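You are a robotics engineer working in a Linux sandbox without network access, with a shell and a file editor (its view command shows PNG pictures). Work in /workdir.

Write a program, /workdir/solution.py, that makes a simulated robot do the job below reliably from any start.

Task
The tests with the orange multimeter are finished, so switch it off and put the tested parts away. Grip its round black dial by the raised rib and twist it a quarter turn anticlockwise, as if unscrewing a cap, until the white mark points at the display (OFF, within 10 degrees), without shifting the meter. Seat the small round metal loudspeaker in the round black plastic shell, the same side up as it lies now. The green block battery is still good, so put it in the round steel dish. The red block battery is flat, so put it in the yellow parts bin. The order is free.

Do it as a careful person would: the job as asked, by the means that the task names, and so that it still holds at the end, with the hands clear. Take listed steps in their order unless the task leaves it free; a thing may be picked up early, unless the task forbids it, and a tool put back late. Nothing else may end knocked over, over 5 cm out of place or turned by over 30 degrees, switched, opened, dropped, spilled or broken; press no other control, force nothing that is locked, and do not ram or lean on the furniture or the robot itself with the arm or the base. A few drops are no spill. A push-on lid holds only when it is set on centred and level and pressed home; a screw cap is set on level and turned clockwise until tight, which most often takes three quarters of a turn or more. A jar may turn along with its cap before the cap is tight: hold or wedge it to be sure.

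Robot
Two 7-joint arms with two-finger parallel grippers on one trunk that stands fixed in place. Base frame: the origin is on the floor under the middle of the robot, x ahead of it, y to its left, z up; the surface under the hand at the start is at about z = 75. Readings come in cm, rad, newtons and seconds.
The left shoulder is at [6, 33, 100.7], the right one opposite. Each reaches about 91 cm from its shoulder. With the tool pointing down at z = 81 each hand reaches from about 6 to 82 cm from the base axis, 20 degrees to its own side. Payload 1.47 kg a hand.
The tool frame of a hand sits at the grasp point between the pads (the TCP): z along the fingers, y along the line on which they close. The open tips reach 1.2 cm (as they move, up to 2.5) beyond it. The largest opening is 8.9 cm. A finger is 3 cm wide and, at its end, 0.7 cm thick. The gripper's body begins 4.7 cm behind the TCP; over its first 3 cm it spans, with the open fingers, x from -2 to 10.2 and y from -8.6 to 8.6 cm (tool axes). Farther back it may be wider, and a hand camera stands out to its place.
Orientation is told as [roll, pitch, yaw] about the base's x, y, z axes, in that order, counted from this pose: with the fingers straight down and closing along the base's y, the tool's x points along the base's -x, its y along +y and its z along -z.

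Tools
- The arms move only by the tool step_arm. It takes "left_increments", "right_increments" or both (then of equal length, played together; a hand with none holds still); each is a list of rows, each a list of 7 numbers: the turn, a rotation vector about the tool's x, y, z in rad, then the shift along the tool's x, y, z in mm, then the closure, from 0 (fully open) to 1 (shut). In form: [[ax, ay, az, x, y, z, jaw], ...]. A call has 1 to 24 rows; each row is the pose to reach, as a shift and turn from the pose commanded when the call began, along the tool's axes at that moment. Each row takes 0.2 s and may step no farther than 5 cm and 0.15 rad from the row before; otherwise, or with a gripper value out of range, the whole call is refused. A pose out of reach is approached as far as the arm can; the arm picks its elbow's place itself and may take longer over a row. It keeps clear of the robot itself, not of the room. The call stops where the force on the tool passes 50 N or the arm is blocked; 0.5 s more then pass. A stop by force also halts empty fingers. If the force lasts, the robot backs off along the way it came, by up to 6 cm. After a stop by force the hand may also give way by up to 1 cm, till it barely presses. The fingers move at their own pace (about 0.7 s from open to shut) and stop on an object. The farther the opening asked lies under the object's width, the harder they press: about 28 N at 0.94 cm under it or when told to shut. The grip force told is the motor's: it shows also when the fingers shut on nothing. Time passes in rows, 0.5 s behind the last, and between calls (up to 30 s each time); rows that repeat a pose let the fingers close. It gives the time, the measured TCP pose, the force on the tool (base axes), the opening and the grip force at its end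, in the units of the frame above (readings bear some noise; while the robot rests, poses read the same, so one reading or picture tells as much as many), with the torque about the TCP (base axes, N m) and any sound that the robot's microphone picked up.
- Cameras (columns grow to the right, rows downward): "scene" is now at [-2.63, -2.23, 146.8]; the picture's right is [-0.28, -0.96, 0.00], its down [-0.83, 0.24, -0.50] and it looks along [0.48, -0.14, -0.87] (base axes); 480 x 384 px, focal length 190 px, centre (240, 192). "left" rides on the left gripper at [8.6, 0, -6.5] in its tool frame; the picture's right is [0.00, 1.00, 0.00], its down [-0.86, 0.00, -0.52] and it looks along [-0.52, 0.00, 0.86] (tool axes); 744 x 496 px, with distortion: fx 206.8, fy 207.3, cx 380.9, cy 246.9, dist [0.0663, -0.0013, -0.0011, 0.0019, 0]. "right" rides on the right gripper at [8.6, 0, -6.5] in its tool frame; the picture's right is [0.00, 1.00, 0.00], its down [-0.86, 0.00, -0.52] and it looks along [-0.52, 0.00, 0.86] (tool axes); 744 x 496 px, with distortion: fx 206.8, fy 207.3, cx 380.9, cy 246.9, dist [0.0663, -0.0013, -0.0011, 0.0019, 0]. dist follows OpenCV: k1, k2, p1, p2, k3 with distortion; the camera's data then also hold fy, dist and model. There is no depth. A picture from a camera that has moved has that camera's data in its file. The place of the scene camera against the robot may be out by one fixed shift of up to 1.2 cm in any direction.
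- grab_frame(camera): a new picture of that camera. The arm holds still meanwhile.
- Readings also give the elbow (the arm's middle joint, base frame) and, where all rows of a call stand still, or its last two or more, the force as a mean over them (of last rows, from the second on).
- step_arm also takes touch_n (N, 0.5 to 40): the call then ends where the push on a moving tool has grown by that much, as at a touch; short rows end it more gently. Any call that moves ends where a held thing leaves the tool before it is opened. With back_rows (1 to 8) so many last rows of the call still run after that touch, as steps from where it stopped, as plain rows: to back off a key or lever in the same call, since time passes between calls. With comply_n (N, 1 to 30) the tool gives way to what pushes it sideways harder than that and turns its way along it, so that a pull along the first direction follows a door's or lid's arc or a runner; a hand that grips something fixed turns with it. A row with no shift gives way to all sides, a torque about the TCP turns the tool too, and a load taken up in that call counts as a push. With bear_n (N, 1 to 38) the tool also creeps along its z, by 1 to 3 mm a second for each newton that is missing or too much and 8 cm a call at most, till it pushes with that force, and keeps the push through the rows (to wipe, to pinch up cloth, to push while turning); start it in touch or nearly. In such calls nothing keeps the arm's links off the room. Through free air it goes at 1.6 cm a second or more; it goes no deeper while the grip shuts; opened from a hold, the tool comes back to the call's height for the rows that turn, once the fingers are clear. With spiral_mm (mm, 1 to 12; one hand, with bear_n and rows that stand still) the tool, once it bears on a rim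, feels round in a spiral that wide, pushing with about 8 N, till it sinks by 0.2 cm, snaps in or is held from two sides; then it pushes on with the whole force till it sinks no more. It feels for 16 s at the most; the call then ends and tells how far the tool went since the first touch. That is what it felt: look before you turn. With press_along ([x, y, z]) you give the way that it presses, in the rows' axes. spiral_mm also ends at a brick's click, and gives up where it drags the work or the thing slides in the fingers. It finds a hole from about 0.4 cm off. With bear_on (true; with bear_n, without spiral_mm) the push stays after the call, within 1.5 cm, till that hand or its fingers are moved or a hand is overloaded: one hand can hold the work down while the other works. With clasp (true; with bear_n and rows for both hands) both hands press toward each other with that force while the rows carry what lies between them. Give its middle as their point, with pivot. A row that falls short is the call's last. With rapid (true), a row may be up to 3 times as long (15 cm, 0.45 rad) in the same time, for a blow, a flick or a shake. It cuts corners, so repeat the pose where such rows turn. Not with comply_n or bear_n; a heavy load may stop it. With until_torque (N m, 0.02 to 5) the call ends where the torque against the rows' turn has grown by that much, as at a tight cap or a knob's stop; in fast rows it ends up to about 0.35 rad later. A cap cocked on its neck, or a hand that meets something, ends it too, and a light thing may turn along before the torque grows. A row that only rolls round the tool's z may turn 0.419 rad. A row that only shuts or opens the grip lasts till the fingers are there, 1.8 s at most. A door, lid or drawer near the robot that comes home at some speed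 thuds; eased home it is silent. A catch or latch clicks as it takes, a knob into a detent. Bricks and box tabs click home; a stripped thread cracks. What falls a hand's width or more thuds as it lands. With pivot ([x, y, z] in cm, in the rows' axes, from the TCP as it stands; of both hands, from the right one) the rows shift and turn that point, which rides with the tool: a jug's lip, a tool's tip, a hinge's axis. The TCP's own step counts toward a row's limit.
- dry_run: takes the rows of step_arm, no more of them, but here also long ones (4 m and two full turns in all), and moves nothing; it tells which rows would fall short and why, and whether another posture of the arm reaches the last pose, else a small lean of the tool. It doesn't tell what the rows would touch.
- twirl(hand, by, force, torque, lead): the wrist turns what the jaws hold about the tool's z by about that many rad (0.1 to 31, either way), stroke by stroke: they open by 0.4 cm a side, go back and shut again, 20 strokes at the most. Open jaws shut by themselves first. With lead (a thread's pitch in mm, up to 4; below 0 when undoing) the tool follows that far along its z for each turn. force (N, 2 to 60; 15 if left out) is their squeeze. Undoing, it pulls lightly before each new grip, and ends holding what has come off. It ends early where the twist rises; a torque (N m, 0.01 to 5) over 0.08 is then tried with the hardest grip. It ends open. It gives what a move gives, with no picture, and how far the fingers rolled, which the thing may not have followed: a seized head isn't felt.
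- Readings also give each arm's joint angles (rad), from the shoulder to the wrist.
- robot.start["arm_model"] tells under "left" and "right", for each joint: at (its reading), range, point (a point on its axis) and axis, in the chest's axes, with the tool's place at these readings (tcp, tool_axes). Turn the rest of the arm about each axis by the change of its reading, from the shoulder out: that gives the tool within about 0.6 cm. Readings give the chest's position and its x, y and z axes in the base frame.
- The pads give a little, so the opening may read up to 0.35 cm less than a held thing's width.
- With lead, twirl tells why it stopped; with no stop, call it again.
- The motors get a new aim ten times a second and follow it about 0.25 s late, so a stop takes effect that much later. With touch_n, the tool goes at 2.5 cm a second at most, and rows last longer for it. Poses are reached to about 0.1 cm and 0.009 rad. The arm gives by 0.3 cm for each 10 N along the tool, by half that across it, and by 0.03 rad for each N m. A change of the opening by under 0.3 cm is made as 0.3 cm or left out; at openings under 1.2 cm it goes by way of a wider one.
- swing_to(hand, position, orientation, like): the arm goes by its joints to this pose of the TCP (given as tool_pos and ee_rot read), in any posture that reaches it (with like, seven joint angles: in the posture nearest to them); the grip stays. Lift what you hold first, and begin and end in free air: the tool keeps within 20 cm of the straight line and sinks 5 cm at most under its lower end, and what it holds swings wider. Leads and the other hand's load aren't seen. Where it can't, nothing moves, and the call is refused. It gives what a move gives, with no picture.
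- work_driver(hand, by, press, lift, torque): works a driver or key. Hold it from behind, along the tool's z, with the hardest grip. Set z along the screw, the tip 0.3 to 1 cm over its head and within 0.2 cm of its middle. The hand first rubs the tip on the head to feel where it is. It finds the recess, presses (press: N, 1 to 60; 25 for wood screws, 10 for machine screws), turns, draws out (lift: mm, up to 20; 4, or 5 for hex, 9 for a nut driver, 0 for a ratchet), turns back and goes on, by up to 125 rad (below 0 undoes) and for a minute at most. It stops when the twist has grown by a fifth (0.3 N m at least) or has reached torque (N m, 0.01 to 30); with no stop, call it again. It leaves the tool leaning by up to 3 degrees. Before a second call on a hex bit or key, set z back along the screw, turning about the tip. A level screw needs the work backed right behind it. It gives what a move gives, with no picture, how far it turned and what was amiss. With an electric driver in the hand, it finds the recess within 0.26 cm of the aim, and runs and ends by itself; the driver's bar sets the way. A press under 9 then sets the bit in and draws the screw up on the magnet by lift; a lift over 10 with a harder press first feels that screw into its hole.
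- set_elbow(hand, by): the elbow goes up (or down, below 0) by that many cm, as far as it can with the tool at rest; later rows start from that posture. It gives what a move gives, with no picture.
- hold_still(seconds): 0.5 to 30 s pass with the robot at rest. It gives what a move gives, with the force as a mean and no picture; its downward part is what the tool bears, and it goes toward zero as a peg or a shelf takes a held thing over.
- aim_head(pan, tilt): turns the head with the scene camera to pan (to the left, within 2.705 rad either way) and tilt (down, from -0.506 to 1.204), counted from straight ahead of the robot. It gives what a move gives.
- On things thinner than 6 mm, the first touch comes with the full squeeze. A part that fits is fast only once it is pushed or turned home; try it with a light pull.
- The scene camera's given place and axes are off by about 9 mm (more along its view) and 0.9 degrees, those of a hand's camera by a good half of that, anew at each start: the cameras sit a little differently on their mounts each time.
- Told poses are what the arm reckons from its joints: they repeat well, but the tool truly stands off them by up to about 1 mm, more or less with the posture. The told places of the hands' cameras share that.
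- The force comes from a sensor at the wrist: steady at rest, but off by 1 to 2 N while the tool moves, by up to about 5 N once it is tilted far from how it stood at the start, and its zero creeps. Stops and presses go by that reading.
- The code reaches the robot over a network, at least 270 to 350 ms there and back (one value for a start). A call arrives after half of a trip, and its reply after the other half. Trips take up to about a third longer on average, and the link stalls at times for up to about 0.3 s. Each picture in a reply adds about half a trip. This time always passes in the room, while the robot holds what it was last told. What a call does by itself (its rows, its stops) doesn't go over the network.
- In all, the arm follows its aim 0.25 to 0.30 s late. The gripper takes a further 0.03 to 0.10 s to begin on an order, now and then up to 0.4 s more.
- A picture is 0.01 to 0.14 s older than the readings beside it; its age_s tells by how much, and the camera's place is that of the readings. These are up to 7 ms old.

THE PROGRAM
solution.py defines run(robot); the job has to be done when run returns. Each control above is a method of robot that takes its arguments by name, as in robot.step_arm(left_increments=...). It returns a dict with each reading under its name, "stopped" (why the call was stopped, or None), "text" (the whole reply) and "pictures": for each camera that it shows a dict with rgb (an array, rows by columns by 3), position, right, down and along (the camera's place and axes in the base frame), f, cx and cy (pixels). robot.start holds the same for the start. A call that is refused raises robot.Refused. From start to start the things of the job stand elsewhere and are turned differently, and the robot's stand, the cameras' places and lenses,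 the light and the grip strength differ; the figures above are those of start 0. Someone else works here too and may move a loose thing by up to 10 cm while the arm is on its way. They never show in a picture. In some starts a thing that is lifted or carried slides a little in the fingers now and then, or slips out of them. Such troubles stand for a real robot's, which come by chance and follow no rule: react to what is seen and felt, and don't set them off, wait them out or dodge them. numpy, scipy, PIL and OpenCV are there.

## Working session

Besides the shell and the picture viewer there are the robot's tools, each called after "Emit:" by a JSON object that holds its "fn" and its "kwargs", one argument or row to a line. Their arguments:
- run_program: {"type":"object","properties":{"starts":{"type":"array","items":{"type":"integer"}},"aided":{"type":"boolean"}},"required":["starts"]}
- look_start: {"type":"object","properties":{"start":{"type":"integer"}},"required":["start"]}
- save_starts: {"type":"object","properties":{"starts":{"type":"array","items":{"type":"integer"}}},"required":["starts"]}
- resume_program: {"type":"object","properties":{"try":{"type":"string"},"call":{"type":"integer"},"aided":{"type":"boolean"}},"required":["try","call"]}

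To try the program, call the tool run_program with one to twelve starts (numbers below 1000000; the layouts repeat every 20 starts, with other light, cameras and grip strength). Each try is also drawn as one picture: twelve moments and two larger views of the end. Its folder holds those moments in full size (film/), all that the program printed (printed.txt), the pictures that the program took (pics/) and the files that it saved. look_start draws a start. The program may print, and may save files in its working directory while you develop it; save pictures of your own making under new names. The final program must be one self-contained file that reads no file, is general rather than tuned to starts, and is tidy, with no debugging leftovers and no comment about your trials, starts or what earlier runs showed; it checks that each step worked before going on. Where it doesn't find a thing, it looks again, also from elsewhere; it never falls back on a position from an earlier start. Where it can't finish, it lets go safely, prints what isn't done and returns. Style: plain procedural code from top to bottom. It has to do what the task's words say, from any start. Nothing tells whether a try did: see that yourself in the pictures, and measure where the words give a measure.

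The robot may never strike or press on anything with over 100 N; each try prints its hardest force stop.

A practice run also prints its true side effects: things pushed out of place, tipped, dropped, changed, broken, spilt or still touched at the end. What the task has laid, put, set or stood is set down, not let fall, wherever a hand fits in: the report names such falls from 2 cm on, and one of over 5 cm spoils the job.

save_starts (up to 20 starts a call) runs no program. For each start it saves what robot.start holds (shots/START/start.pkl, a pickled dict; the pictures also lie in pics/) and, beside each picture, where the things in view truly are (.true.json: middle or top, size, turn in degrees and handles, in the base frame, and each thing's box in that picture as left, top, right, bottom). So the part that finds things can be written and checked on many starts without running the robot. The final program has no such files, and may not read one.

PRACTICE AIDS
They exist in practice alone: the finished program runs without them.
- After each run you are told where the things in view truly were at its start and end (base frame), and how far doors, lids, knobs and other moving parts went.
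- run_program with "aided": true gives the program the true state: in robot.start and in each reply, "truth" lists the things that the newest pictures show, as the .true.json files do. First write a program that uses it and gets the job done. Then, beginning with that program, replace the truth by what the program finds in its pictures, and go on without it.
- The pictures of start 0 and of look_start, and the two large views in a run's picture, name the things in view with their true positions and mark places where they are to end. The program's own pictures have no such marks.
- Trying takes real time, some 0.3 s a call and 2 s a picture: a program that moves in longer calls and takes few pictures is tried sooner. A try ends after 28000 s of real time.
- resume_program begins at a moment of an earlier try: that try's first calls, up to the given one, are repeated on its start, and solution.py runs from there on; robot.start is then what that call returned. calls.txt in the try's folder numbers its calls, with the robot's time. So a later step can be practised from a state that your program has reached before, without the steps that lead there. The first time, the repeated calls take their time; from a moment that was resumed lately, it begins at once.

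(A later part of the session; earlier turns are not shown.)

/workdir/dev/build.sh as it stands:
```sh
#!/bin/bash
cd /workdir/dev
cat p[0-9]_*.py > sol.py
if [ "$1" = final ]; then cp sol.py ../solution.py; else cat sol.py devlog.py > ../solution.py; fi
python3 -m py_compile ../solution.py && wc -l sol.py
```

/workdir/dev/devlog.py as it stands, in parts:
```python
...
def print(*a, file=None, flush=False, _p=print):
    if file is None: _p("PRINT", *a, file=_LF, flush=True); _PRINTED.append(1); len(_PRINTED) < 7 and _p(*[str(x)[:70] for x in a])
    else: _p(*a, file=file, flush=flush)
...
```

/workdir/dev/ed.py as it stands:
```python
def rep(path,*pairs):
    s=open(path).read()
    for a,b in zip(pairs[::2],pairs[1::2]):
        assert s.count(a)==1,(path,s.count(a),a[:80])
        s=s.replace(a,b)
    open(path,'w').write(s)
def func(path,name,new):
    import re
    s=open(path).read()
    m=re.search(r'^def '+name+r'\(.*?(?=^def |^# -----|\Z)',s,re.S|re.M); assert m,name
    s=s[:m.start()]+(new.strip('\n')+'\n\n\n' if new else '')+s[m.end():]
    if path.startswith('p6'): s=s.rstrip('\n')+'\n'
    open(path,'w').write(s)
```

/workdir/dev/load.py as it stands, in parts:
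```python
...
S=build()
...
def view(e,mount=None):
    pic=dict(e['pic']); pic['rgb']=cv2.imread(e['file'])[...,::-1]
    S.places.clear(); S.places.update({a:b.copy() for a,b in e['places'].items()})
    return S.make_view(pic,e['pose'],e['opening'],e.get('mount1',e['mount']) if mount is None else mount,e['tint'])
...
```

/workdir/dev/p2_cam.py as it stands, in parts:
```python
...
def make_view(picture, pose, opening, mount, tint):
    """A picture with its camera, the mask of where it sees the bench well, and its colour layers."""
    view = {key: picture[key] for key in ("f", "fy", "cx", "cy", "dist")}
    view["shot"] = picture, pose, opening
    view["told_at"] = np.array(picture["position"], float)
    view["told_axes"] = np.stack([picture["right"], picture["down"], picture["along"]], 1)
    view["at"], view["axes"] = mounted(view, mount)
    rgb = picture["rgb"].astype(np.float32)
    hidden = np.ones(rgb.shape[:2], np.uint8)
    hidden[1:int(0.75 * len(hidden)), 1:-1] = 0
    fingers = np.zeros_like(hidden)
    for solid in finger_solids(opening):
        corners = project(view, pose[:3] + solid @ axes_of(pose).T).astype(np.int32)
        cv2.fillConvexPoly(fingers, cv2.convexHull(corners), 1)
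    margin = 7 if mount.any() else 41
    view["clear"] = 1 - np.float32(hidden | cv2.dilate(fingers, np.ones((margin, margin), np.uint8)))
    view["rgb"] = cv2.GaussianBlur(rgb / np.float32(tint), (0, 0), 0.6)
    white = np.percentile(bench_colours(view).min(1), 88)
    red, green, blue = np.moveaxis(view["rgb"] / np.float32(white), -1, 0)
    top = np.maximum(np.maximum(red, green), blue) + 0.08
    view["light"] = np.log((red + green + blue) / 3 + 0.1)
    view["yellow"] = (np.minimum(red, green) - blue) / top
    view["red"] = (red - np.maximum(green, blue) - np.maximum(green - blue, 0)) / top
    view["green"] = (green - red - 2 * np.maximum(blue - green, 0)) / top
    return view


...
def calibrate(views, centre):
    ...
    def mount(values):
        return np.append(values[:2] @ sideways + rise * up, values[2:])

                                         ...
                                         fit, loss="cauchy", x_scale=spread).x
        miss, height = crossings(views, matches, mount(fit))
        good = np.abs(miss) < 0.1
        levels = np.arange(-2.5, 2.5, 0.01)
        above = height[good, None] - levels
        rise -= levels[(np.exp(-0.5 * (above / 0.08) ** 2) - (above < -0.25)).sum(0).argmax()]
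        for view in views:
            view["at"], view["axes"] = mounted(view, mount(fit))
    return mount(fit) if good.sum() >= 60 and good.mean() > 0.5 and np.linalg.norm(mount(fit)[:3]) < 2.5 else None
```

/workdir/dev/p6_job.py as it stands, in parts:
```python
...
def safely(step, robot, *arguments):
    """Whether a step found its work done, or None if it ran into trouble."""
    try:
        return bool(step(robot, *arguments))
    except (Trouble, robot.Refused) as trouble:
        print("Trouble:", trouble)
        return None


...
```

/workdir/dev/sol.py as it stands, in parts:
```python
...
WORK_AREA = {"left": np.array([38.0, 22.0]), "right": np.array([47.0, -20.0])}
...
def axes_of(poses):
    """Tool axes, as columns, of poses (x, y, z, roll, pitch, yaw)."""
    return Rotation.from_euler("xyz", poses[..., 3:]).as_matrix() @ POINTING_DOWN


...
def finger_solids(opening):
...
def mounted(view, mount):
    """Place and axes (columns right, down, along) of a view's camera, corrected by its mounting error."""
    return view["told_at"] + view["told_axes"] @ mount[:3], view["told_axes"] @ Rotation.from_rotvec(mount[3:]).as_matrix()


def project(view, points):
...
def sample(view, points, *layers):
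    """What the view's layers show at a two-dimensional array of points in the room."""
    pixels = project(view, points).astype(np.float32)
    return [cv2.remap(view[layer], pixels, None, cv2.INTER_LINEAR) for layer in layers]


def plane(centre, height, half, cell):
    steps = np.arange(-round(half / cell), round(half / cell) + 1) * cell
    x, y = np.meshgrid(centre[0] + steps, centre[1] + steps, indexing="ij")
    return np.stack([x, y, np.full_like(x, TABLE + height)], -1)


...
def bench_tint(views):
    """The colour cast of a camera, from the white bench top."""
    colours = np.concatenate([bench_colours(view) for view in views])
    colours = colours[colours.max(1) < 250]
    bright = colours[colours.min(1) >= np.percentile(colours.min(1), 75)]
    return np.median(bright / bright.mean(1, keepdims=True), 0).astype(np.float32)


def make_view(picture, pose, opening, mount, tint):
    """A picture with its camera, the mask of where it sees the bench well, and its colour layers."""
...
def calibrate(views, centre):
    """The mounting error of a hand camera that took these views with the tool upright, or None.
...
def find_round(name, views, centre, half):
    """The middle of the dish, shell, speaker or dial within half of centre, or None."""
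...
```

```bash
cd /workdir/dev && cat > tcrash.py <<'E'
from load import *
from scipy.spatial.transform import Rotation as R
d='/workdir/runs/020_start148890/pics/'
views=[]
for n in '003','007','010','014':
    pic=json.load(open(d+n+'_left.json')); pic['rgb']=cv2.imread(d+n+'_left.png')[...,::-1]
    A=np.stack([pic['right'],pic['down'],pic['along']],1)
    C=np.stack([[0,1,0],[-0.856,0,-0.517],[-0.517,0,0.856]],1)
    tool=A@np.linalg.inv(C)
    pos=np.array(pic['position'])-tool@[8.6,0,-6.5]
    ang=R.from_matrix(tool@S.POINTING_DOWN).as_euler('xyz')
    pose=np.append(pos,ang); print(np.round(pose,3))
    views.append(S.make_view(pic,pose,8.89,np.zeros(6),1.0))
m=S.calibrate(views,S.WORK_AREA['left']); print('mount',m, 'tint',S.bench_tint(views))
v=views[0]; pic,pose,op=v['shot']
for name,mm in ('zero',np.zeros(6)),('cal',m):
    v['at'],v['axes']=S.mounted(v,mm)
    for solid in S.finger_solids(op):
        P=pose[:3]+solid@S.axes_of(pose).T
        print(name,np.round(((P-v['at'])@v['axes'])[:,2],2).tolist()); print('   ',S.project(v,P).astype(int).tolist())
E
python3 tcrash.py
```

```text
[ 4.3922e+01  2.5008e+01  9.8078e+01 -4.0000e-03 -3.0000e-03  6.0200e-01]
[ 3.5983e+01  2.1857e+01  9.4036e+01 -1.0000e-03 -6.0000e-03  1.9980e+00]
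[ 3.5957e+01  2.4984e+01  9.8069e+01  4.0000e-03 -1.0000e-03 -2.8830e+00]
[ 3.6034e+01  2.4996e+01  9.4023e+01  2.0000e-03  1.0000e-03 -1.4880e+00]
mount [ 4.30635316e-02  2.87488898e-01  2.27008742e+00  1.97928360e-03
 -8.45763754e-03 -5.14204459e-03] tint [0.9519641 0.9470726 1.1011868]
zero [11.87, 11.87, 10.26, 10.26, 11.18, 11.18, 9.58, 9.58, 8.27, 8.27, 6.67, 6.67]
    [[460, 330], [472, 330], [471, 288], [486, 288], [465, 343], [492, 344], [478, 300], [511, 301], [499, 429], [538, 431], [526, 384], [576, 387]]
zero [11.87, 11.87, 10.26, 10.26, 11.18, 11.18, 9.58, 9.58, 8.27, 8.27, 6.67, 6.67]
    [[302, 330], [289, 330], [290, 288], [275, 288], [297, 343], [269, 344], [283, 300], [251, 301], [263, 428], [224, 431], [236, 384], [187, 386]]
zero [8.19, 8.19, 6.75, 6.75, 4.59, 4.59, 3.45, 3.45, 3.3, 3.3, 2.16, 2.16]
    [[500, 427], [540, 430], [525, 387], [574, 390], [464, 716], [927, 787], [493, 742], [1155, 844], [520, 1095], [851, 1118], [597, 1305], [1097, 1310]]
zero [8.19, 8.19, 6.75, 6.75, 4.59, 4.59, 3.45, 3.45, 3.3, 3.3, 2.17, 2.17]
    [[262, 427], [223, 429], [237, 386], [189, 389], [300, 715], [-154, 781], [271, 740], [-376, 837], [248, 1093], [-78, 1111], [172, 1301], [-320, 1297]]
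cal [9.55, 9.54, 7.95, 7.95, 8.86, 8.85, 7.27, 7.26, 5.95, 5.94, 4.35, 4.34]
    [[480, 346], [496, 346], [499, 294], [519, 295], [488, 364], [524, 366], [511, 311], [556, 312], [552, 503], [612, 509], [616, 457], [705, 467]]
cal [9.63, 9.63, 8.03, 8.03, 8.94, 8.95, 7.34, 7.35, 6.03, 6.04, 4.43, 4.44]
    [[283, 343], [267, 344], [264, 292], [245, 292], [275, 361], [240, 362], [252, 309], [209, 309], [211, 496], [154, 500], [150, 449], [67, 455]]
cal [5.87, 5.86, 4.43, 4.42, 2.29, 2.23, 1.16, 1.1, 1.0, 0.97, -0.13, -0.16]
    [[554, 501], [616, 508], [612, 460], [699, 469], [576, 1358], [1568, 1402], [764, 1945], [2808, 2078], [816, 3000], [1943, 3000], [-3000, -3000], [3000, 3000]]
cal [5.95, 5.96, 4.51, 4.52, 2.32, 2.38, 1.18, 1.24, 1.03, 1.06, -0.11, -0.08]
    [[209, 494], [151, 498], [154, 452], [72, 458], [177, 1340], [-723, 1300], [-19, 1893], [-1710, 1782], [-82, 2919], [-1060, 2818], [3000, -3000], [3000, -3000]]
```

```bash
cd /workdir/dev && python3 - <<'E'
import pickle,glob,numpy as np
seen={}
for f in sorted(glob.glob('/workdir/runs/*/views.pkl')):
    try: L=pickle.load(open(f,'rb'))
    except Exception as e: continue
    s=int(f.split('start')[1].split('/')[0])
    for c in 'left','right':
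        m=[e['mount'] for e in L if e.get('cam')==c and 'mount' in e and np.any(e['mount'])]
        if m and len(m[-1])==6: seen[s,c]=m[-1]
M=np.array(list(seen.values())); print(len(M))
print('std',M.std(0).round(4)); print('mean',M.mean(0).round(4)); print('min',M.min(0).round(3)); print('max',M.max(0).round(3))
print(np.sort(M[:,2]).round(2))
E
```

```text
98
std [0.2889 0.3045 0.6474 0.0052 0.0059 0.0052]
mean [ 0.0724 -0.0712  0.0628 -0.001  -0.0004 -0.0006]
min [-0.637 -1.233 -1.417 -0.016 -0.014 -0.025]
max [0.797 0.557 1.93  0.012 0.013 0.015]
[-1.42 -1.39 -1.39 -1.25 -1.19 -1.13 -1.1  -1.02 -0.93 -0.88 -0.88 -0.8
 -0.72 -0.61 -0.55 -0.55 -0.53 -0.49 -0.41 -0.4  -0.4  -0.35 -0.34 -0.32
 -0.31 -0.29 -0.27 -0.25 -0.25 -0.25 -0.23 -0.23 -0.22 -0.21 -0.19 -0.19
 -0.14 -0.14 -0.14 -0.11 -0.07 -0.05 -0.02 -0.    0.01  0.11  0.11  0.13
  0.15  0.16  0.17  0.2   0.2   0.21  0.24  0.25  0.27  0.28  0.31  0.32
  0.33  0.33  0.34  0.35  0.36  0.36  0.37  0.39  0.4   0.41  0.42  0.45
  0.45  0.46  0.51  0.51  0.52  0.54  0.58  0.6   0.6   0.61  0.65  0.69
  0.74  0.82  0.82  0.85  0.85  0.89  0.89  0.91  1.    1.02  1.08  1.26
  1.37  1.93]
```

Emit:
{"fn": "save_starts", "kwargs": {
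  "starts": [20001,20002,20003,20004,20005,20006,20007,20008,20009,20010,20011,20012,20013,20014,20015,20016,20017,20018,20019,20020]
}}

```text
shots/20001: start.pkl, pics/000_scene.true.json, pics/000_right.true.json, pics/000_left.true.json
shots/20002: start.pkl, pics/000_scene.true.json, pics/000_right.true.json, pics/000_left.true.json
shots/20003: start.pkl, pics/000_scene.true.json, pics/000_right.true.json, pics/000_left.true.json
shots/20004: start.pkl, pics/000_scene.true.json, pics/000_right.true.json, pics/000_left.true.json
shots/20005: start.pkl, pics/000_scene.true.json, pics/000_right.true.json, pics/000_left.true.json
shots/20006: start.pkl, pics/000_scene.true.json, pics/000_right.true.json, pics/000_left.true.json
shots/20007: start.pkl, pics/000_scene.true.json, pics/000_right.true.json, pics/000_left.true.json
shots/20008: start.pkl, pics/000_scene.true.json, pics/000_right.true.json, pics/000_left.true.json
shots/20009: start.pkl, pics/000_scene.true.json, pics/000_right.true.json, pics/000_left.true.json
shots/20010: start.pkl, pics/000_scene.true.json, pics/000_right.true.json, pics/000_left.true.json
shots/20011: start.pkl, pics/000_scene.true.json, pics/000_right.true.json, pics/000_left.true.json
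shots/20012: start.pkl, pics/000_scene.true.json, pics/000_right.true.json, pics/000_left.true.json
shots/20013: start.pkl, pics/000_scene.true.json, pics/000_right.true.json, pics/000_left.true.json
shots/20014: start.pkl, pics/000_scene.true.json, pics/000_right.true.json, pics/000_left.true.json
shots/20015: start.pkl, pics/000_scene.true.json, pics/000_right.true.json, pics/000_left.true.json
shots/20016: start.pkl, pics/000_scene.true.json, pics/000_right.true.json, pics/000_left.true.json
shots/20017: start.pkl, pics/000_scene.true.json, pics/000_right.true.json, pics/000_left.true.json
shots/20018: start.pkl, pics/000_scene.true.json, pics/000_right.true.json, pics/000_left.true.json
shots/20019: start.pkl, pics/000_scene.true.json, pics/000_right.true.json, pics/000_left.true.json
shots/20020: start.pkl, pics/000_scene.true.json, pics/000_right.true.json, pics/000_left.true.json
```

```bash
cd /workdir/dev && python3 - <<'E'
from ed import *
rep('p2_cam.py',
'''        corners = project(view, pose[:3] + solid @ axes_of(pose).T).astype(np.int32)
        cv2.fillConvexPoly(fingers, cv2.convexHull(corners), 1)
''','''        corners = pose[:3] + solid @ axes_of(pose).T
        before_lens = (corners - view["at"]) @ view["axes"][:, 2] > 0.8
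        cv2.fillConvexPoly(fingers, cv2.convexHull(project(view, corners[before_lens]).astype(np.int32)), 1)
''',
'np.linalg.norm(mount(fit)[:3]) < 2.5','np.linalg.norm(mount(fit)[:3]) < 3.5')
rep('p6_job.py',
'''    """Whether a step found its work done, or None if it ran into trouble."""''',
'''    """Whether a step found its work done, or None if it ran into trouble or had a picture that it could not evaluate."""''',
'except (Trouble, robot.Refused) as trouble:','except (Trouble, robot.Refused, ValueError, IndexError) as trouble:')
E
cat >> tcrash.py <<'E'
for dz in 0,1,2.27,3.0,3.4,-3.4:
    mm=m.copy(); mm[2]=dz
    for op in 8.89,4,2.2,0.9,0:
        w=S.make_view(pic,pose,op,mm,1.0); print(dz,op,round(float(w['clear'].mean()),3),end=' | ')
    print()
vs=[S.make_view(*v['shot'],m,S.bench_tint(views)) for v in views]
print(S.find_round('dial',vs,S.WORK_AREA['left'],35))
E
python3 tcrash.py | tail -7
cat > scan.py <<'E'
import pickle,glob,numpy as np,cv2,os
rows=[]
for d in sorted(glob.glob('/workdir/shots/2[0-9][0-9][0-9][0-9]')):
    st=pickle.load(open(d+'/start.pkl','rb')); s=int(os.path.basename(d))
    for c in 'left','right':
        p=st['pictures'][c]; im=p['rgb'].astype(np.float32)
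        rows.append((s,c,p['f'],im))
print(len(rows))
st=pickle.load(open('/workdir/shots/20001/start.pkl','rb'))
cv2.imwrite('a.png',np.vstack([np.hstack([cv2.resize(r[3][...,::-1],None,fx=.4,fy=.4) for r in rows[i*5:i*5+5]]) for i in range(4)]))
E
python3 scan.py
```

```text
0 8.89 0.708 | 0 4 0.71 | 0 2.2 0.713 | 0 0.9 0.715 | 0 0 0.719 | 
1 8.89 0.706 | 1 4 0.71 | 1 2.2 0.714 | 1 0.9 0.717 | 1 0 0.721 | 
2.27 8.89 0.704 | 2.27 4 0.708 | 2.27 2.2 0.713 | 2.27 0.9 0.716 | 2.27 0 0.72 | 
3.0 8.89 0.704 | 3.0 4 0.706 | 3.0 2.2 0.711 | 3.0 0.9 0.715 | 3.0 0 0.719 | 
3.4 8.89 0.704 | 3.4 4 0.705 | 3.4 2.2 0.71 | 3.4 0.9 0.714 | 3.4 0 0.719 | 
-3.4 8.89 0.711 | -3.4 4 0.706 | -3.4 2.2 0.706 | -3.4 0.9 0.707 | -3.4 0 0.71 | 
[39.6 25. ]
40[ WARN:0@0.131] global loadsave.cpp:1063 imwrite_ Unsupported depth image for selected encoder is fallbacked to CV_8U.
```

View /workdir/dev/a.png

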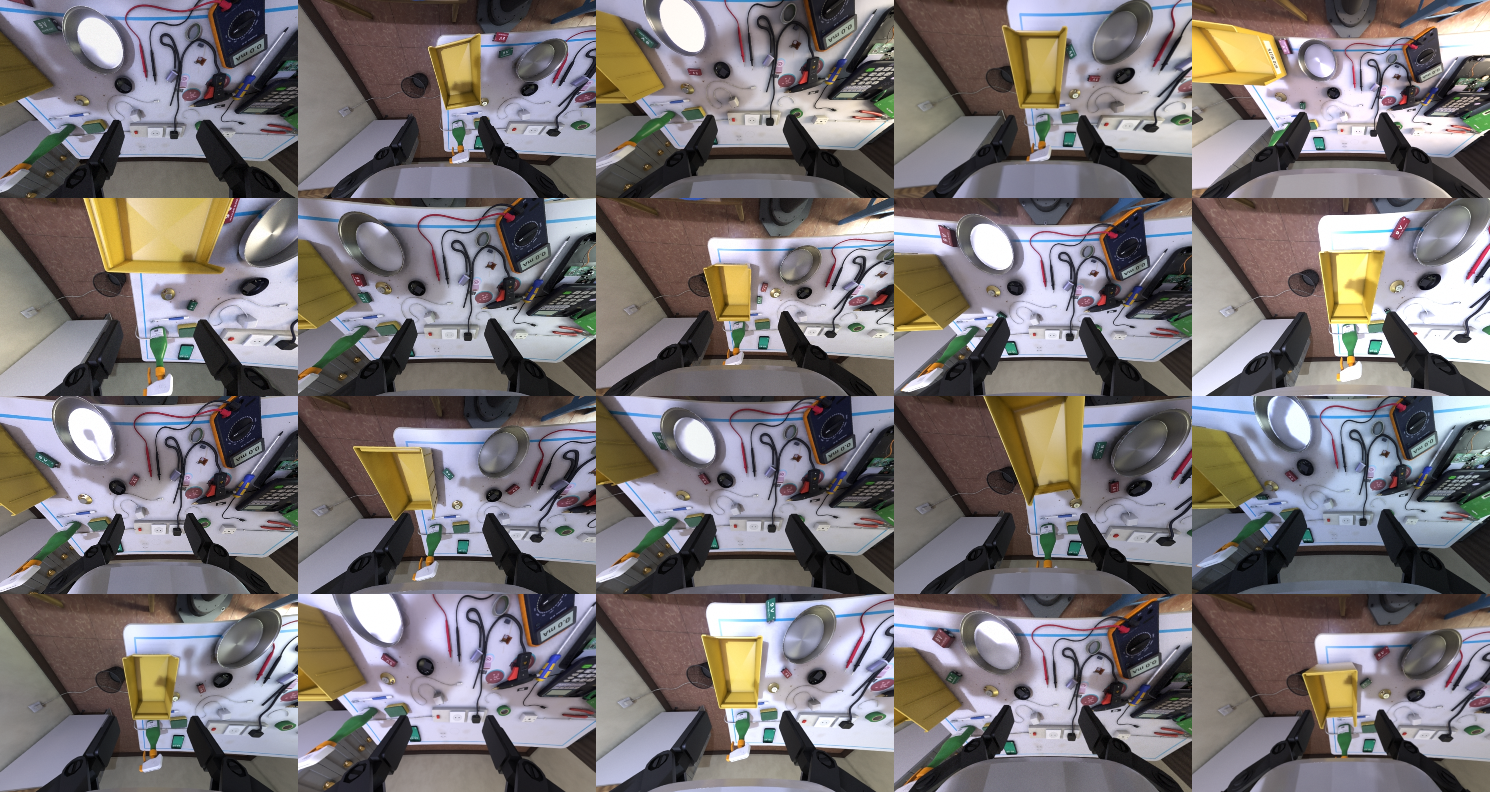

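Emit:
{"fn": "save_starts", "kwargs": {
  "starts": [20021,20022,20023,20024,20025,20026,20027,20028,20029,20030,20031,20032,20033,20034,20035,20036,20037,20038,20039,20040]
}}

```text
shots/20021: start.pkl, pics/000_scene.true.json, pics/000_right.true.json, pics/000_left.true.json
shots/20022: start.pkl, pics/000_scene.true.json, pics/000_right.true.json, pics/000_left.true.json
shots/20023: start.pkl, pics/000_scene.true.json, pics/000_right.true.json, pics/000_left.true.json
shots/20024: start.pkl, pics/000_scene.true.json, pics/000_right.true.json, pics/000_left.true.json
shots/20025: start.pkl, pics/000_scene.true.json, pics/000_right.true.json, pics/000_left.true.json
shots/20026: start.pkl, pics/000_scene.true.json, pics/000_right.true.json, pics/000_left.true.json
shots/20027: start.pkl, pics/000_scene.true.json, pics/000_right.true.json, pics/000_left.true.json
shots/20028: start.pkl, pics/000_scene.true.json, pics/000_right.true.json, pics/000_left.true.json
shots/20029: start.pkl, pics/000_scene.true.json, pics/000_right.true.json, pics/000_left.true.json
shots/20030: start.pkl, pics/000_scene.true.json, pics/000_right.true.json, pics/000_left.true.json
shots/20031: start.pkl, pics/000_scene.true.json, pics/000_right.true.json, pics/000_left.true.json
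shots/20032: start.pkl, pics/000_scene.true.json, pics/000_right.true.json, pics/000_left.true.json
shots/20033: start.pkl, pics/000_scene.true.json, pics/000_right.true.json, pics/000_left.true.json
shots/20034: start.pkl, pics/000_scene.true.json, pics/000_right.true.json, pics/000_left.true.json
shots/20035: start.pkl, pics/000_scene.true.json, pics/000_right.true.json, pics/000_left.true.json
shots/20036: start.pkl, pics/000_scene.true.json, pics/000_right.true.json, pics/000_left.true.json
shots/20037: start.pkl, pics/000_scene.true.json, pics/000_right.true.json, pics/000_left.true.json
shots/20038: start.pkl, pics/000_scene.true.json, pics/000_right.true.json, pics/000_left.true.json
shots/20039: start.pkl, pics/000_scene.true.json, pics/000_right.true.json, pics/000_left.true.json
shots/20040: start.pkl, pics/000_scene.true.json, pics/000_right.true.json, pics/000_left.true.json
```

Emit:
{"fn": "save_starts", "kwargs": {
  "starts": [20041,20042,20043,20044,20045,20046,20047,20048,20049,20050,20051,20052,20053,20054,20055,20056,20057,20058,20059,20060]
}}

```text
shots/20041: start.pkl, pics/000_scene.true.json, pics/000_right.true.json, pics/000_left.true.json
shots/20042: start.pkl, pics/000_scene.true.json, pics/000_right.true.json, pics/000_left.true.json
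shots/20043: start.pkl, pics/000_scene.true.json, pics/000_right.true.json, pics/000_left.true.json
shots/20044: start.pkl, pics/000_scene.true.json, pics/000_right.true.json, pics/000_left.true.json
shots/20045: start.pkl, pics/000_scene.true.json, pics/000_right.true.json, pics/000_left.true.json
shots/20046: start.pkl, pics/000_scene.true.json, pics/000_right.true.json, pics/000_left.true.json
shots/20047: start.pkl, pics/000_scene.true.json, pics/000_right.true.json, pics/000_left.true.json
shots/20048: start.pkl, pics/000_scene.true.json, pics/000_right.true.json, pics/000_left.true.json
shots/20049: start.pkl, pics/000_scene.true.json, pics/000_right.true.json, pics/000_left.true.json
shots/20050: start.pkl, pics/000_scene.true.json, pics/000_right.true.json, pics/000_left.true.json
shots/20051: start.pkl, pics/000_scene.true.json, pics/000_right.true.json, pics/000_left.true.json
shots/20052: start.pkl, pics/000_scene.true.json, pics/000_right.true.json, pics/000_left.true.json
shots/20053: start.pkl, pics/000_scene.true.json, pics/000_right.true.json, pics/000_left.true.json
shots/20054: start.pkl, pics/000_scene.true.json, pics/000_right.true.json, pics/000_left.true.json
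shots/20055: start.pkl, pics/000_scene.true.json, pics/000_right.true.json, pics/000_left.true.json
shots/20056: start.pkl, pics/000_scene.true.json, pics/000_right.true.json, pics/000_left.true.json
shots/20057: start.pkl, pics/000_scene.true.json, pics/000_right.true.json, pics/000_left.true.json
shots/20058: start.pkl, pics/000_scene.true.json, pics/000_right.true.json, pics/000_left.true.json
shots/20059: start.pkl, pics/000_scene.true.json, pics/000_right.true.json, pics/000_left.true.json
shots/20060: start.pkl, pics/000_scene.true.json, pics/000_right.true.json, pics/000_left.true.json
```

Emit:
{"fn": "save_starts", "kwargs": {
  "starts": [20061,20062,20063,20064,20065,20066,20067,20068,20069,20070,20071,20072,20073,20074,20075,20076,20077,20078,20079,20080]
}}

```text
shots/20061: start.pkl, pics/000_scene.true.json, pics/000_right.true.json, pics/000_left.true.json
shots/20062: start.pkl, pics/000_scene.true.json, pics/000_right.true.json, pics/000_left.true.json
shots/20063: start.pkl, pics/000_scene.true.json, pics/000_right.true.json, pics/000_left.true.json
shots/20064: start.pkl, pics/000_scene.true.json, pics/000_right.true.json, pics/000_left.true.json
shots/20065: start.pkl, pics/000_scene.true.json, pics/000_right.true.json, pics/000_left.true.json
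shots/20066: start.pkl, pics/000_scene.true.json, pics/000_right.true.json, pics/000_left.true.json
shots/20067: start.pkl, pics/000_scene.true.json, pics/000_right.true.json, pics/000_left.true.json
shots/20068: start.pkl, pics/000_scene.true.json, pics/000_right.true.json, pics/000_left.true.json
shots/20069: start.pkl, pics/000_scene.true.json, pics/000_right.true.json, pics/000_left.true.json
shots/20070: start.pkl, pics/000_scene.true.json, pics/000_right.true.json, pics/000_left.true.json
shots/20071: start.pkl, pics/000_scene.true.json, pics/000_right.true.json, pics/000_left.true.json
shots/20072: start.pkl, pics/000_scene.true.json, pics/000_right.true.json, pics/000_left.true.json
shots/20073: start.pkl, pics/000_scene.true.json, pics/000_right.true.json, pics/000_left.true.json
shots/20074: start.pkl, pics/000_scene.true.json, pics/000_right.true.json, pics/000_left.true.json
shots/20075: start.pkl, pics/000_scene.true.json, pics/000_right.true.json, pics/000_left.true.json
shots/20076: start.pkl, pics/000_scene.true.json, pics/000_right.true.json, pics/000_left.true.json
shots/20077: start.pkl, pics/000_scene.true.json, pics/000_right.true.json, pics/000_left.true.json
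shots/20078: start.pkl, pics/000_scene.true.json, pics/000_right.true.json, pics/000_left.true.json
shots/20079: start.pkl, pics/000_scene.true.json, pics/000_right.true.json, pics/000_left.true.json
shots/20080: start.pkl, pics/000_scene.true.json, pics/000_right.true.json, pics/000_left.true.json
```

Emit:
{"fn": "save_starts", "kwargs": {
  "starts": [20081,20082,20083,20084,20085,20086,20087,20088,20089,20090,20091,20092,20093,20094,20095,20096,20097,20098,20099,20100]
}}

```text
shots/20081: start.pkl, pics/000_scene.true.json, pics/000_right.true.json, pics/000_left.true.json
shots/20082: start.pkl, pics/000_scene.true.json, pics/000_right.true.json, pics/000_left.true.json
shots/20083: start.pkl, pics/000_scene.true.json, pics/000_right.true.json, pics/000_left.true.json
shots/20084: start.pkl, pics/000_scene.true.json, pics/000_right.true.json, pics/000_left.true.json
shots/20085: start.pkl, pics/000_scene.true.json, pics/000_right.true.json, pics/000_left.true.json
shots/20086: start.pkl, pics/000_scene.true.json, pics/000_right.true.json, pics/000_left.true.json
shots/20087: start.pkl, pics/000_scene.true.json, pics/000_right.true.json, pics/000_left.true.json
shots/20088: start.pkl, pics/000_scene.true.json, pics/000_right.true.json, pics/000_left.true.json
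shots/20089: start.pkl, pics/000_scene.true.json, pics/000_right.true.json, pics/000_left.true.json
shots/20090: start.pkl, pics/000_scene.true.json, pics/000_right.true.json, pics/000_left.true.json
shots/20091: start.pkl, pics/000_scene.true.json, pics/000_right.true.json, pics/000_left.true.json
shots/20092: start.pkl, pics/000_scene.true.json, pics/000_right.true.json, pics/000_left.true.json
shots/20093: start.pkl, pics/000_scene.true.json, pics/000_right.true.json, pics/000_left.true.json
shots/20094: start.pkl, pics/000_scene.true.json, pics/000_right.true.json, pics/000_left.true.json
shots/20095: start.pkl, pics/000_scene.true.json, pics/000_right.true.json, pics/000_left.true.json
shots/20096: start.pkl, pics/000_scene.true.json, pics/000_right.true.json, pics/000_left.true.json
shots/20097: start.pkl, pics/000_scene.true.json, pics/000_right.true.json, pics/000_left.true.json
shots/20098: start.pkl, pics/000_scene.true.json, pics/000_right.true.json, pics/000_left.true.json
shots/20099: start.pkl, pics/000_scene.true.json, pics/000_right.true.json, pics/000_left.true.json
shots/20100: start.pkl, pics/000_scene.true.json, pics/000_right.true.json, pics/000_left.true.json
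```

Emit:
{"fn": "save_starts", "kwargs": {
  "starts": [20101,20102,20103,20104,20105,20106,20107,20108,20109,20110,20111,20112,20113,20114,20115,20116,20117,20118,20119,20120]
}}

```text
shots/20101: start.pkl, pics/000_scene.true.json, pics/000_right.true.json, pics/000_left.true.json
shots/20102: start.pkl, pics/000_scene.true.json, pics/000_right.true.json, pics/000_left.true.json
shots/20103: start.pkl, pics/000_scene.true.json, pics/000_right.true.json, pics/000_left.true.json
shots/20104: start.pkl, pics/000_scene.true.json, pics/000_right.true.json, pics/000_left.true.json
shots/20105: start.pkl, pics/000_scene.true.json, pics/000_right.true.json, pics/000_left.true.json
shots/20106: start.pkl, pics/000_scene.true.json, pics/000_right.true.json, pics/000_left.true.json
shots/20107: start.pkl, pics/000_scene.true.json, pics/000_right.true.json, pics/000_left.true.json
shots/20108: start.pkl, pics/000_scene.true.json, pics/000_right.true.json, pics/000_left.true.json
shots/20109: start.pkl, pics/000_scene.true.json, pics/000_right.true.json, pics/000_left.true.json
shots/20110: start.pkl, pics/000_scene.true.json, pics/000_right.true.json, pics/000_left.true.json
shots/20111: start.pkl, pics/000_scene.true.json, pics/000_right.true.json, pics/000_left.true.json
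shots/20112: start.pkl, pics/000_scene.true.json, pics/000_right.true.json, pics/000_left.true.json
shots/20113: start.pkl, pics/000_scene.true.json, pics/000_right.true.json, pics/000_left.true.json
shots/20114: start.pkl, pics/000_scene.true.json, pics/000_right.true.json, pics/000_left.true.json
shots/20115: start.pkl, pics/000_scene.true.json, pics/000_right.true.json, pics/000_left.true.json
shots/20116: start.pkl, pics/000_scene.true.json, pics/000_right.true.json, pics/000_left.true.json
shots/20117: start.pkl, pics/000_scene.true.json, pics/000_right.true.json, pics/000_left.true.json
shots/20118: start.pkl, pics/000_scene.true.json, pics/000_right.true.json, pics/000_left.true.json
shots/20119: start.pkl, pics/000_scene.true.json, pics/000_right.true.json, pics/000_left.true.json
shots/20120: start.pkl, pics/000_scene.true.json, pics/000_right.true.json, pics/000_left.true.json
```

Emit:
{"fn": "save_starts", "kwargs": {
  "starts": [20121,20122,20123,20124,20125,20126,20127,20128,20129,20130,20131,20132,20133,20134,20135,20136,20137,20138,20139,20140]
}}

```text
shots/20121: start.pkl, pics/000_scene.true.json, pics/000_right.true.json, pics/000_left.true.json
shots/20122: start.pkl, pics/000_scene.true.json, pics/000_right.true.json, pics/000_left.true.json
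shots/20123: start.pkl, pics/000_scene.true.json, pics/000_right.true.json, pics/000_left.true.json
shots/20124: start.pkl, pics/000_scene.true.json, pics/000_right.true.json, pics/000_left.true.json
shots/20125: start.pkl, pics/000_scene.true.json, pics/000_right.true.json, pics/000_left.true.json
shots/20126: start.pkl, pics/000_scene.true.json, pics/000_right.true.json, pics/000_left.true.json
shots/20127: start.pkl, pics/000_scene.true.json, pics/000_right.true.json, pics/000_left.true.json
shots/20128: start.pkl, pics/000_scene.true.json, pics/000_right.true.json, pics/000_left.true.json
shots/20129: start.pkl, pics/000_scene.true.json, pics/000_right.true.json, pics/000_left.true.json
shots/20130: start.pkl, pics/000_scene.true.json, pics/000_right.true.json, pics/000_left.true.json
shots/20131: start.pkl, pics/000_scene.true.json, pics/000_right.true.json, pics/000_left.true.json
shots/20132: start.pkl, pics/000_scene.true.json, pics/000_right.true.json, pics/000_left.true.json
shots/20133: start.pkl, pics/000_scene.true.json, pics/000_right.true.json, pics/000_left.true.json
shots/20134: start.pkl, pics/000_scene.true.json, pics/000_right.true.json, pics/000_left.true.json
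shots/20135: start.pkl, pics/000_scene.true.json, pics/000_right.true.json, pics/000_left.true.json
shots/20136: start.pkl, pics/000_scene.true.json, pics/000_right.true.json, pics/000_left.true.json
shots/20137: start.pkl, pics/000_scene.true.json, pics/000_right.true.json, pics/000_left.true.json
shots/20138: start.pkl, pics/000_scene.true.json, pics/000_right.true.json, pics/000_left.true.json
shots/20139: start.pkl, pics/000_scene.true.json, pics/000_right.true.json, pics/000_left.true.json
shots/20140: start.pkl, pics/000_scene.true.json, pics/000_right.true.json, pics/000_left.true.json
```

Emit:
{"fn": "save_starts", "kwargs": {
  "starts": [20141,20142,20143,20144,20145,20146,20147,20148,20149,20150,20151,20152,20153,20154,20155,20156,20157,20158,20159,20160]
}}

```text
shots/20141: start.pkl, pics/000_scene.true.json, pics/000_right.true.json, pics/000_left.true.json
shots/20142: start.pkl, pics/000_scene.true.json, pics/000_right.true.json, pics/000_left.true.json
shots/20143: start.pkl, pics/000_scene.true.json, pics/000_right.true.json, pics/000_left.true.json
shots/20144: start.pkl, pics/000_scene.true.json, pics/000_right.true.json, pics/000_left.true.json
shots/20145: start.pkl, pics/000_scene.true.json, pics/000_right.true.json, pics/000_left.true.json
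shots/20146: start.pkl, pics/000_scene.true.json, pics/000_right.true.json, pics/000_left.true.json
shots/20147: start.pkl, pics/000_scene.true.json, pics/000_right.true.json, pics/000_left.true.json
shots/20148: start.pkl, pics/000_scene.true.json, pics/000_right.true.json, pics/000_left.true.json
shots/20149: start.pkl, pics/000_scene.true.json, pics/000_right.true.json, pics/000_left.true.json
shots/20150: start.pkl, pics/000_scene.true.json, pics/000_right.true.json, pics/000_left.true.json
shots/20151: start.pkl, pics/000_scene.true.json, pics/000_right.true.json, pics/000_left.true.json
shots/20152: start.pkl, pics/000_scene.true.json, pics/000_right.true.json, pics/000_left.true.json
shots/20153: start.pkl, pics/000_scene.true.json, pics/000_right.true.json, pics/000_left.true.json
shots/20154: start.pkl, pics/000_scene.true.json, pics/000_right.true.json, pics/000_left.true.json
shots/20155: start.pkl, pics/000_scene.true.json, pics/000_right.true.json, pics/000_left.true.json
shots/20156: start.pkl, pics/000_scene.true.json, pics/000_right.true.json, pics/000_left.true.json
shots/20157: start.pkl, pics/000_scene.true.json, pics/000_right.true.json, pics/000_left.true.json
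shots/20158: start.pkl, pics/000_scene.true.json, pics/000_right.true.json, pics/000_left.true.json
shots/20159: start.pkl, pics/000_scene.true.json, pics/000_right.true.json, pics/000_left.true.json
shots/20160: start.pkl, pics/000_scene.true.json, pics/000_right.true.json, pics/000_left.true.json
```

```bash
cd /workdir/dev && grep -n "before_lens\|< 3.5\|ValueError" p*_*.py && cat > scan.py <<'E'
from load import *
from scipy import optimize
rows=[]
for d in sorted(glob.glob('/workdir/shots/20[0-9][0-9][0-9]')):
    st=pickle.load(open(d+'/start.pkl','rb')); s=int(os.path.basename(d))
    for c in 'left','right':
        p=st['pictures'][c]; pose=np.array([*st[c+'_tool_pos'],*st[c+'_ee_rot']])
        v=S.make_view(p,pose,8.89,np.zeros(6),1.0)
        g=S.plane((48,-15),0,15,0.3)
        col,clear=S.sample(v,g,'rgb','clear'); col=col[clear>.99]
        white=np.percentile(col.min(1),80); over=(col.min(1)>248).mean()
        try: tint=S.bench_tint([v])
        except Exception: tint=np.full(3,np.nan)
        im=p['rgb'].astype(np.float32).mean(2)
        hp=im-cv2.GaussianBlur(im,(0,0),1.0); noise=np.median(np.abs(hp))
        a=np.abs(im-cv2.GaussianBlur(im,(0,0),1.0)); b=np.abs(cv2.GaussianBlur(im,(0,0),1.0)-cv2.GaussianBlur(im,(0,0),3.0))
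        sharp=np.percentile(a,99)/np.percentile(b,99)
        dark=cv2.GaussianBlur(im,(0,0),1)
        dark=np.clip(1-dark/ (0.3*white+20),0,1)
        best=(-1e9,None)
        for dz in np.arange(-2.6,2.7,0.2):
            for dx in np.arange(-1,1.1,0.25):
                for dy in (-.6,-.3,0,.3,.6):
                    v['at'],v['axes']=S.mounted(v,np.array([dx,dy,dz,0,0,0]))
                    m=np.zeros((248,372),np.uint8)
                    for solid in S.finger_solids(8.89)[:2]:
                        cv2.fillConvexPoly(m,cv2.convexHull((S.project(v,pose[:3]+solid@S.axes_of(pose).T)/2).astype(np.int32)),1)
                    if 'd2' not in v: v['d2']=np.float32(cv2.resize(dark,(372,248))>0.15)
                    sub=(slice(120,185),slice(80,300))
                    ring=cv2.dilate(m[sub],np.ones((7,7),np.uint8))-m[sub]
                    sc=v['d2'][sub][m[sub]>0].mean()-v['d2'][sub][ring>0].mean()
                    if sc>best[0]: best=(sc,(dx,dy,dz))
        rows.append((s,c,white,over,tint[0]-tint[2],tint[1]-1,noise,sharp,*best[1],p['f']))
pickle.dump(rows,open('scan.pkl','wb'))
names='white over r-b g noise sharp dx dy dz f'.split()
for c in 'left','right':
    R=[r for r in rows if r[1]==c]; print(c,len(R))
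    for k,n in enumerate(names):
        R.sort(key=lambda r:r[2+k]); print(' ',n,[(r[0],round(float(r[2+k]),2)) for r in R[:2]],'med',round(float(R[len(R)//2][2+k]),2),[(r[0],round(float(r[2+k]),2)) for r in R[-2:]])
E
time python3 scan.py
```

```text
p2_cam.py:57:        before_lens = (corners - view["at"]) @ view["axes"][:, 2] > 0.8
p2_cam.py:58:        cv2.fillConvexPoly(fingers, cv2.convexHull(project(view, corners[before_lens]).astype(np.int32)), 1)
p2_cam.py:148:    return mount(fit) if good.sum() >= 60 and good.mean() > 0.5 and np.linalg.norm(mount(fit)[:3]) < 3.5 else None
p6_job.py:272:    except (Trouble, robot.Refused, ValueError, IndexError) as trouble:
left 160
  white [(20060, 125.86), (20116, 135.99)] med 189.73 [(20064, 247.45), (20058, 254.66)]
  over [(20060, 0.0), (20116, 0.0)] med 0.0 [(20064, 0.19), (20058, 0.52)]
  r-b [(20043, -0.3), (20110, -0.27)] med -0.1 [(20029, 0.09), (20061, 0.09)]
  g [(20110, -0.07), (20040, -0.07)] med -0.04 [(20008, -0.02), (20090, -0.01)]
  noise [(20060, 0.54), (20072, 0.54)] med 0.98 [(20095, 1.6), (20144, 1.6)]
  sharp [(20109, 0.37), (20017, 0.38)] med 0.61 [(20026, 0.93), (20103, 0.95)]
  dx [(20001, -1.0), (20017, -0.75)] med 0.0 [(20070, 0.75), (20032, 1.0)]
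  dy [(20001, -0.6), (20017, -0.6)] med -0.3 [(20085, 0.6), (20049, 0.6)]
  dz [(20157, -2.0), (20019, -1.8)] med -0.6 [(20054, 1.6), (20040, 1.6)]
  f [(20157, 206.8), (20019, 206.8)] med 206.8 [(20054, 206.8), (20040, 206.8)]
right 160
  white [(20060, 119.39), (20112, 121.02)] med 182.53 [(20005, 245.64), (20076, 254.51)]
  over [(20060, 0.0), (20112, 0.0)] med 0.0 [(20005, 0.2), (20076, 0.34)]
  r-b [(20110, -0.21), (20027, -0.21)] med -0.03 [(20083, 0.24), (20058, 0.29)]
  g [(20110, -0.07), (20140, -0.07)] med -0.05 [(20150, 0.0), (20067, 0.0)]
  noise [(20002, 0.5), (20086, 0.51)] med 0.86 [(20035, 1.53), (20094, 1.54)]
  sharp [(20086, 0.36), (20073, 0.37)] med 0.59 [(20085, 0.9), (20104, 0.91)]
  dx [(20135, -1.0), (20003, -1.0)] med 0.0 [(20061, 0.75), (20127, 0.75)]
  dy [(20135, -0.6), (20003, -0.6)] med -0.3 [(20005, 0.6), (20063, 0.6)]
  dz [(20149, -2.6), (20029, -2.4)] med -0.6 [(20061, 1.2), (20022, 1.2)]
  f [(20149, 206.8), (20029, 206.8)] med 206.8 [(20061, 206.8), (20022, 206.8)]
real	1m6.541s
user	1m5.906s
sys	0m0.635s
```

```bash
cd /workdir/dev && ./build.sh && cat ev.sh lg.sh
```

```text
1162 sol.py
#!/bin/bash
# events of a log: ev.sh dir [from-line to-line]
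awk '/^[0-9]+ /{n=$1} /SIGHT|PRINT|CALIB|AT_HOME|GRIP|FEEL|SLIDE|MOVED|FREE|RELEASE|FAULT/{print n":"$0} /STOP/{print n": STOP",$0}' /workdir/runs/$1/log.txt | sed -e 's/, /,/g' -e 's/:  */: /' -e 's/SIGHT //' -e "s/STOP [0-9]* t [0-9.]* [lr] [0-9]* {[^}]*}/STOP/" -e "s/STOP ose now.*tool got//" -e 's/,0.0\]/]/' | cut -c1-${W:-110} | sed -n "${2:-1},${3:-999}p"
#!/bin/bash
# compact view of a log: lg.sh dir [first-call last-call]
awk -v a=${2:-0} -v b=${3:-99999} '/^[0-9]+ /{n=$1} n>=a && n<=b' /workdir/runs/$1/log.txt | sed -e "s/STOP ose now lies on the row's line, as far along as the tool got/TOUCH/" -e "s/{'camera': '[a-z]*'}//" -e "s/{'touch_n': \([0-9.]*\)}/T\1/" -e 's/, /,/g' | cut -c1-${W:-170}
```

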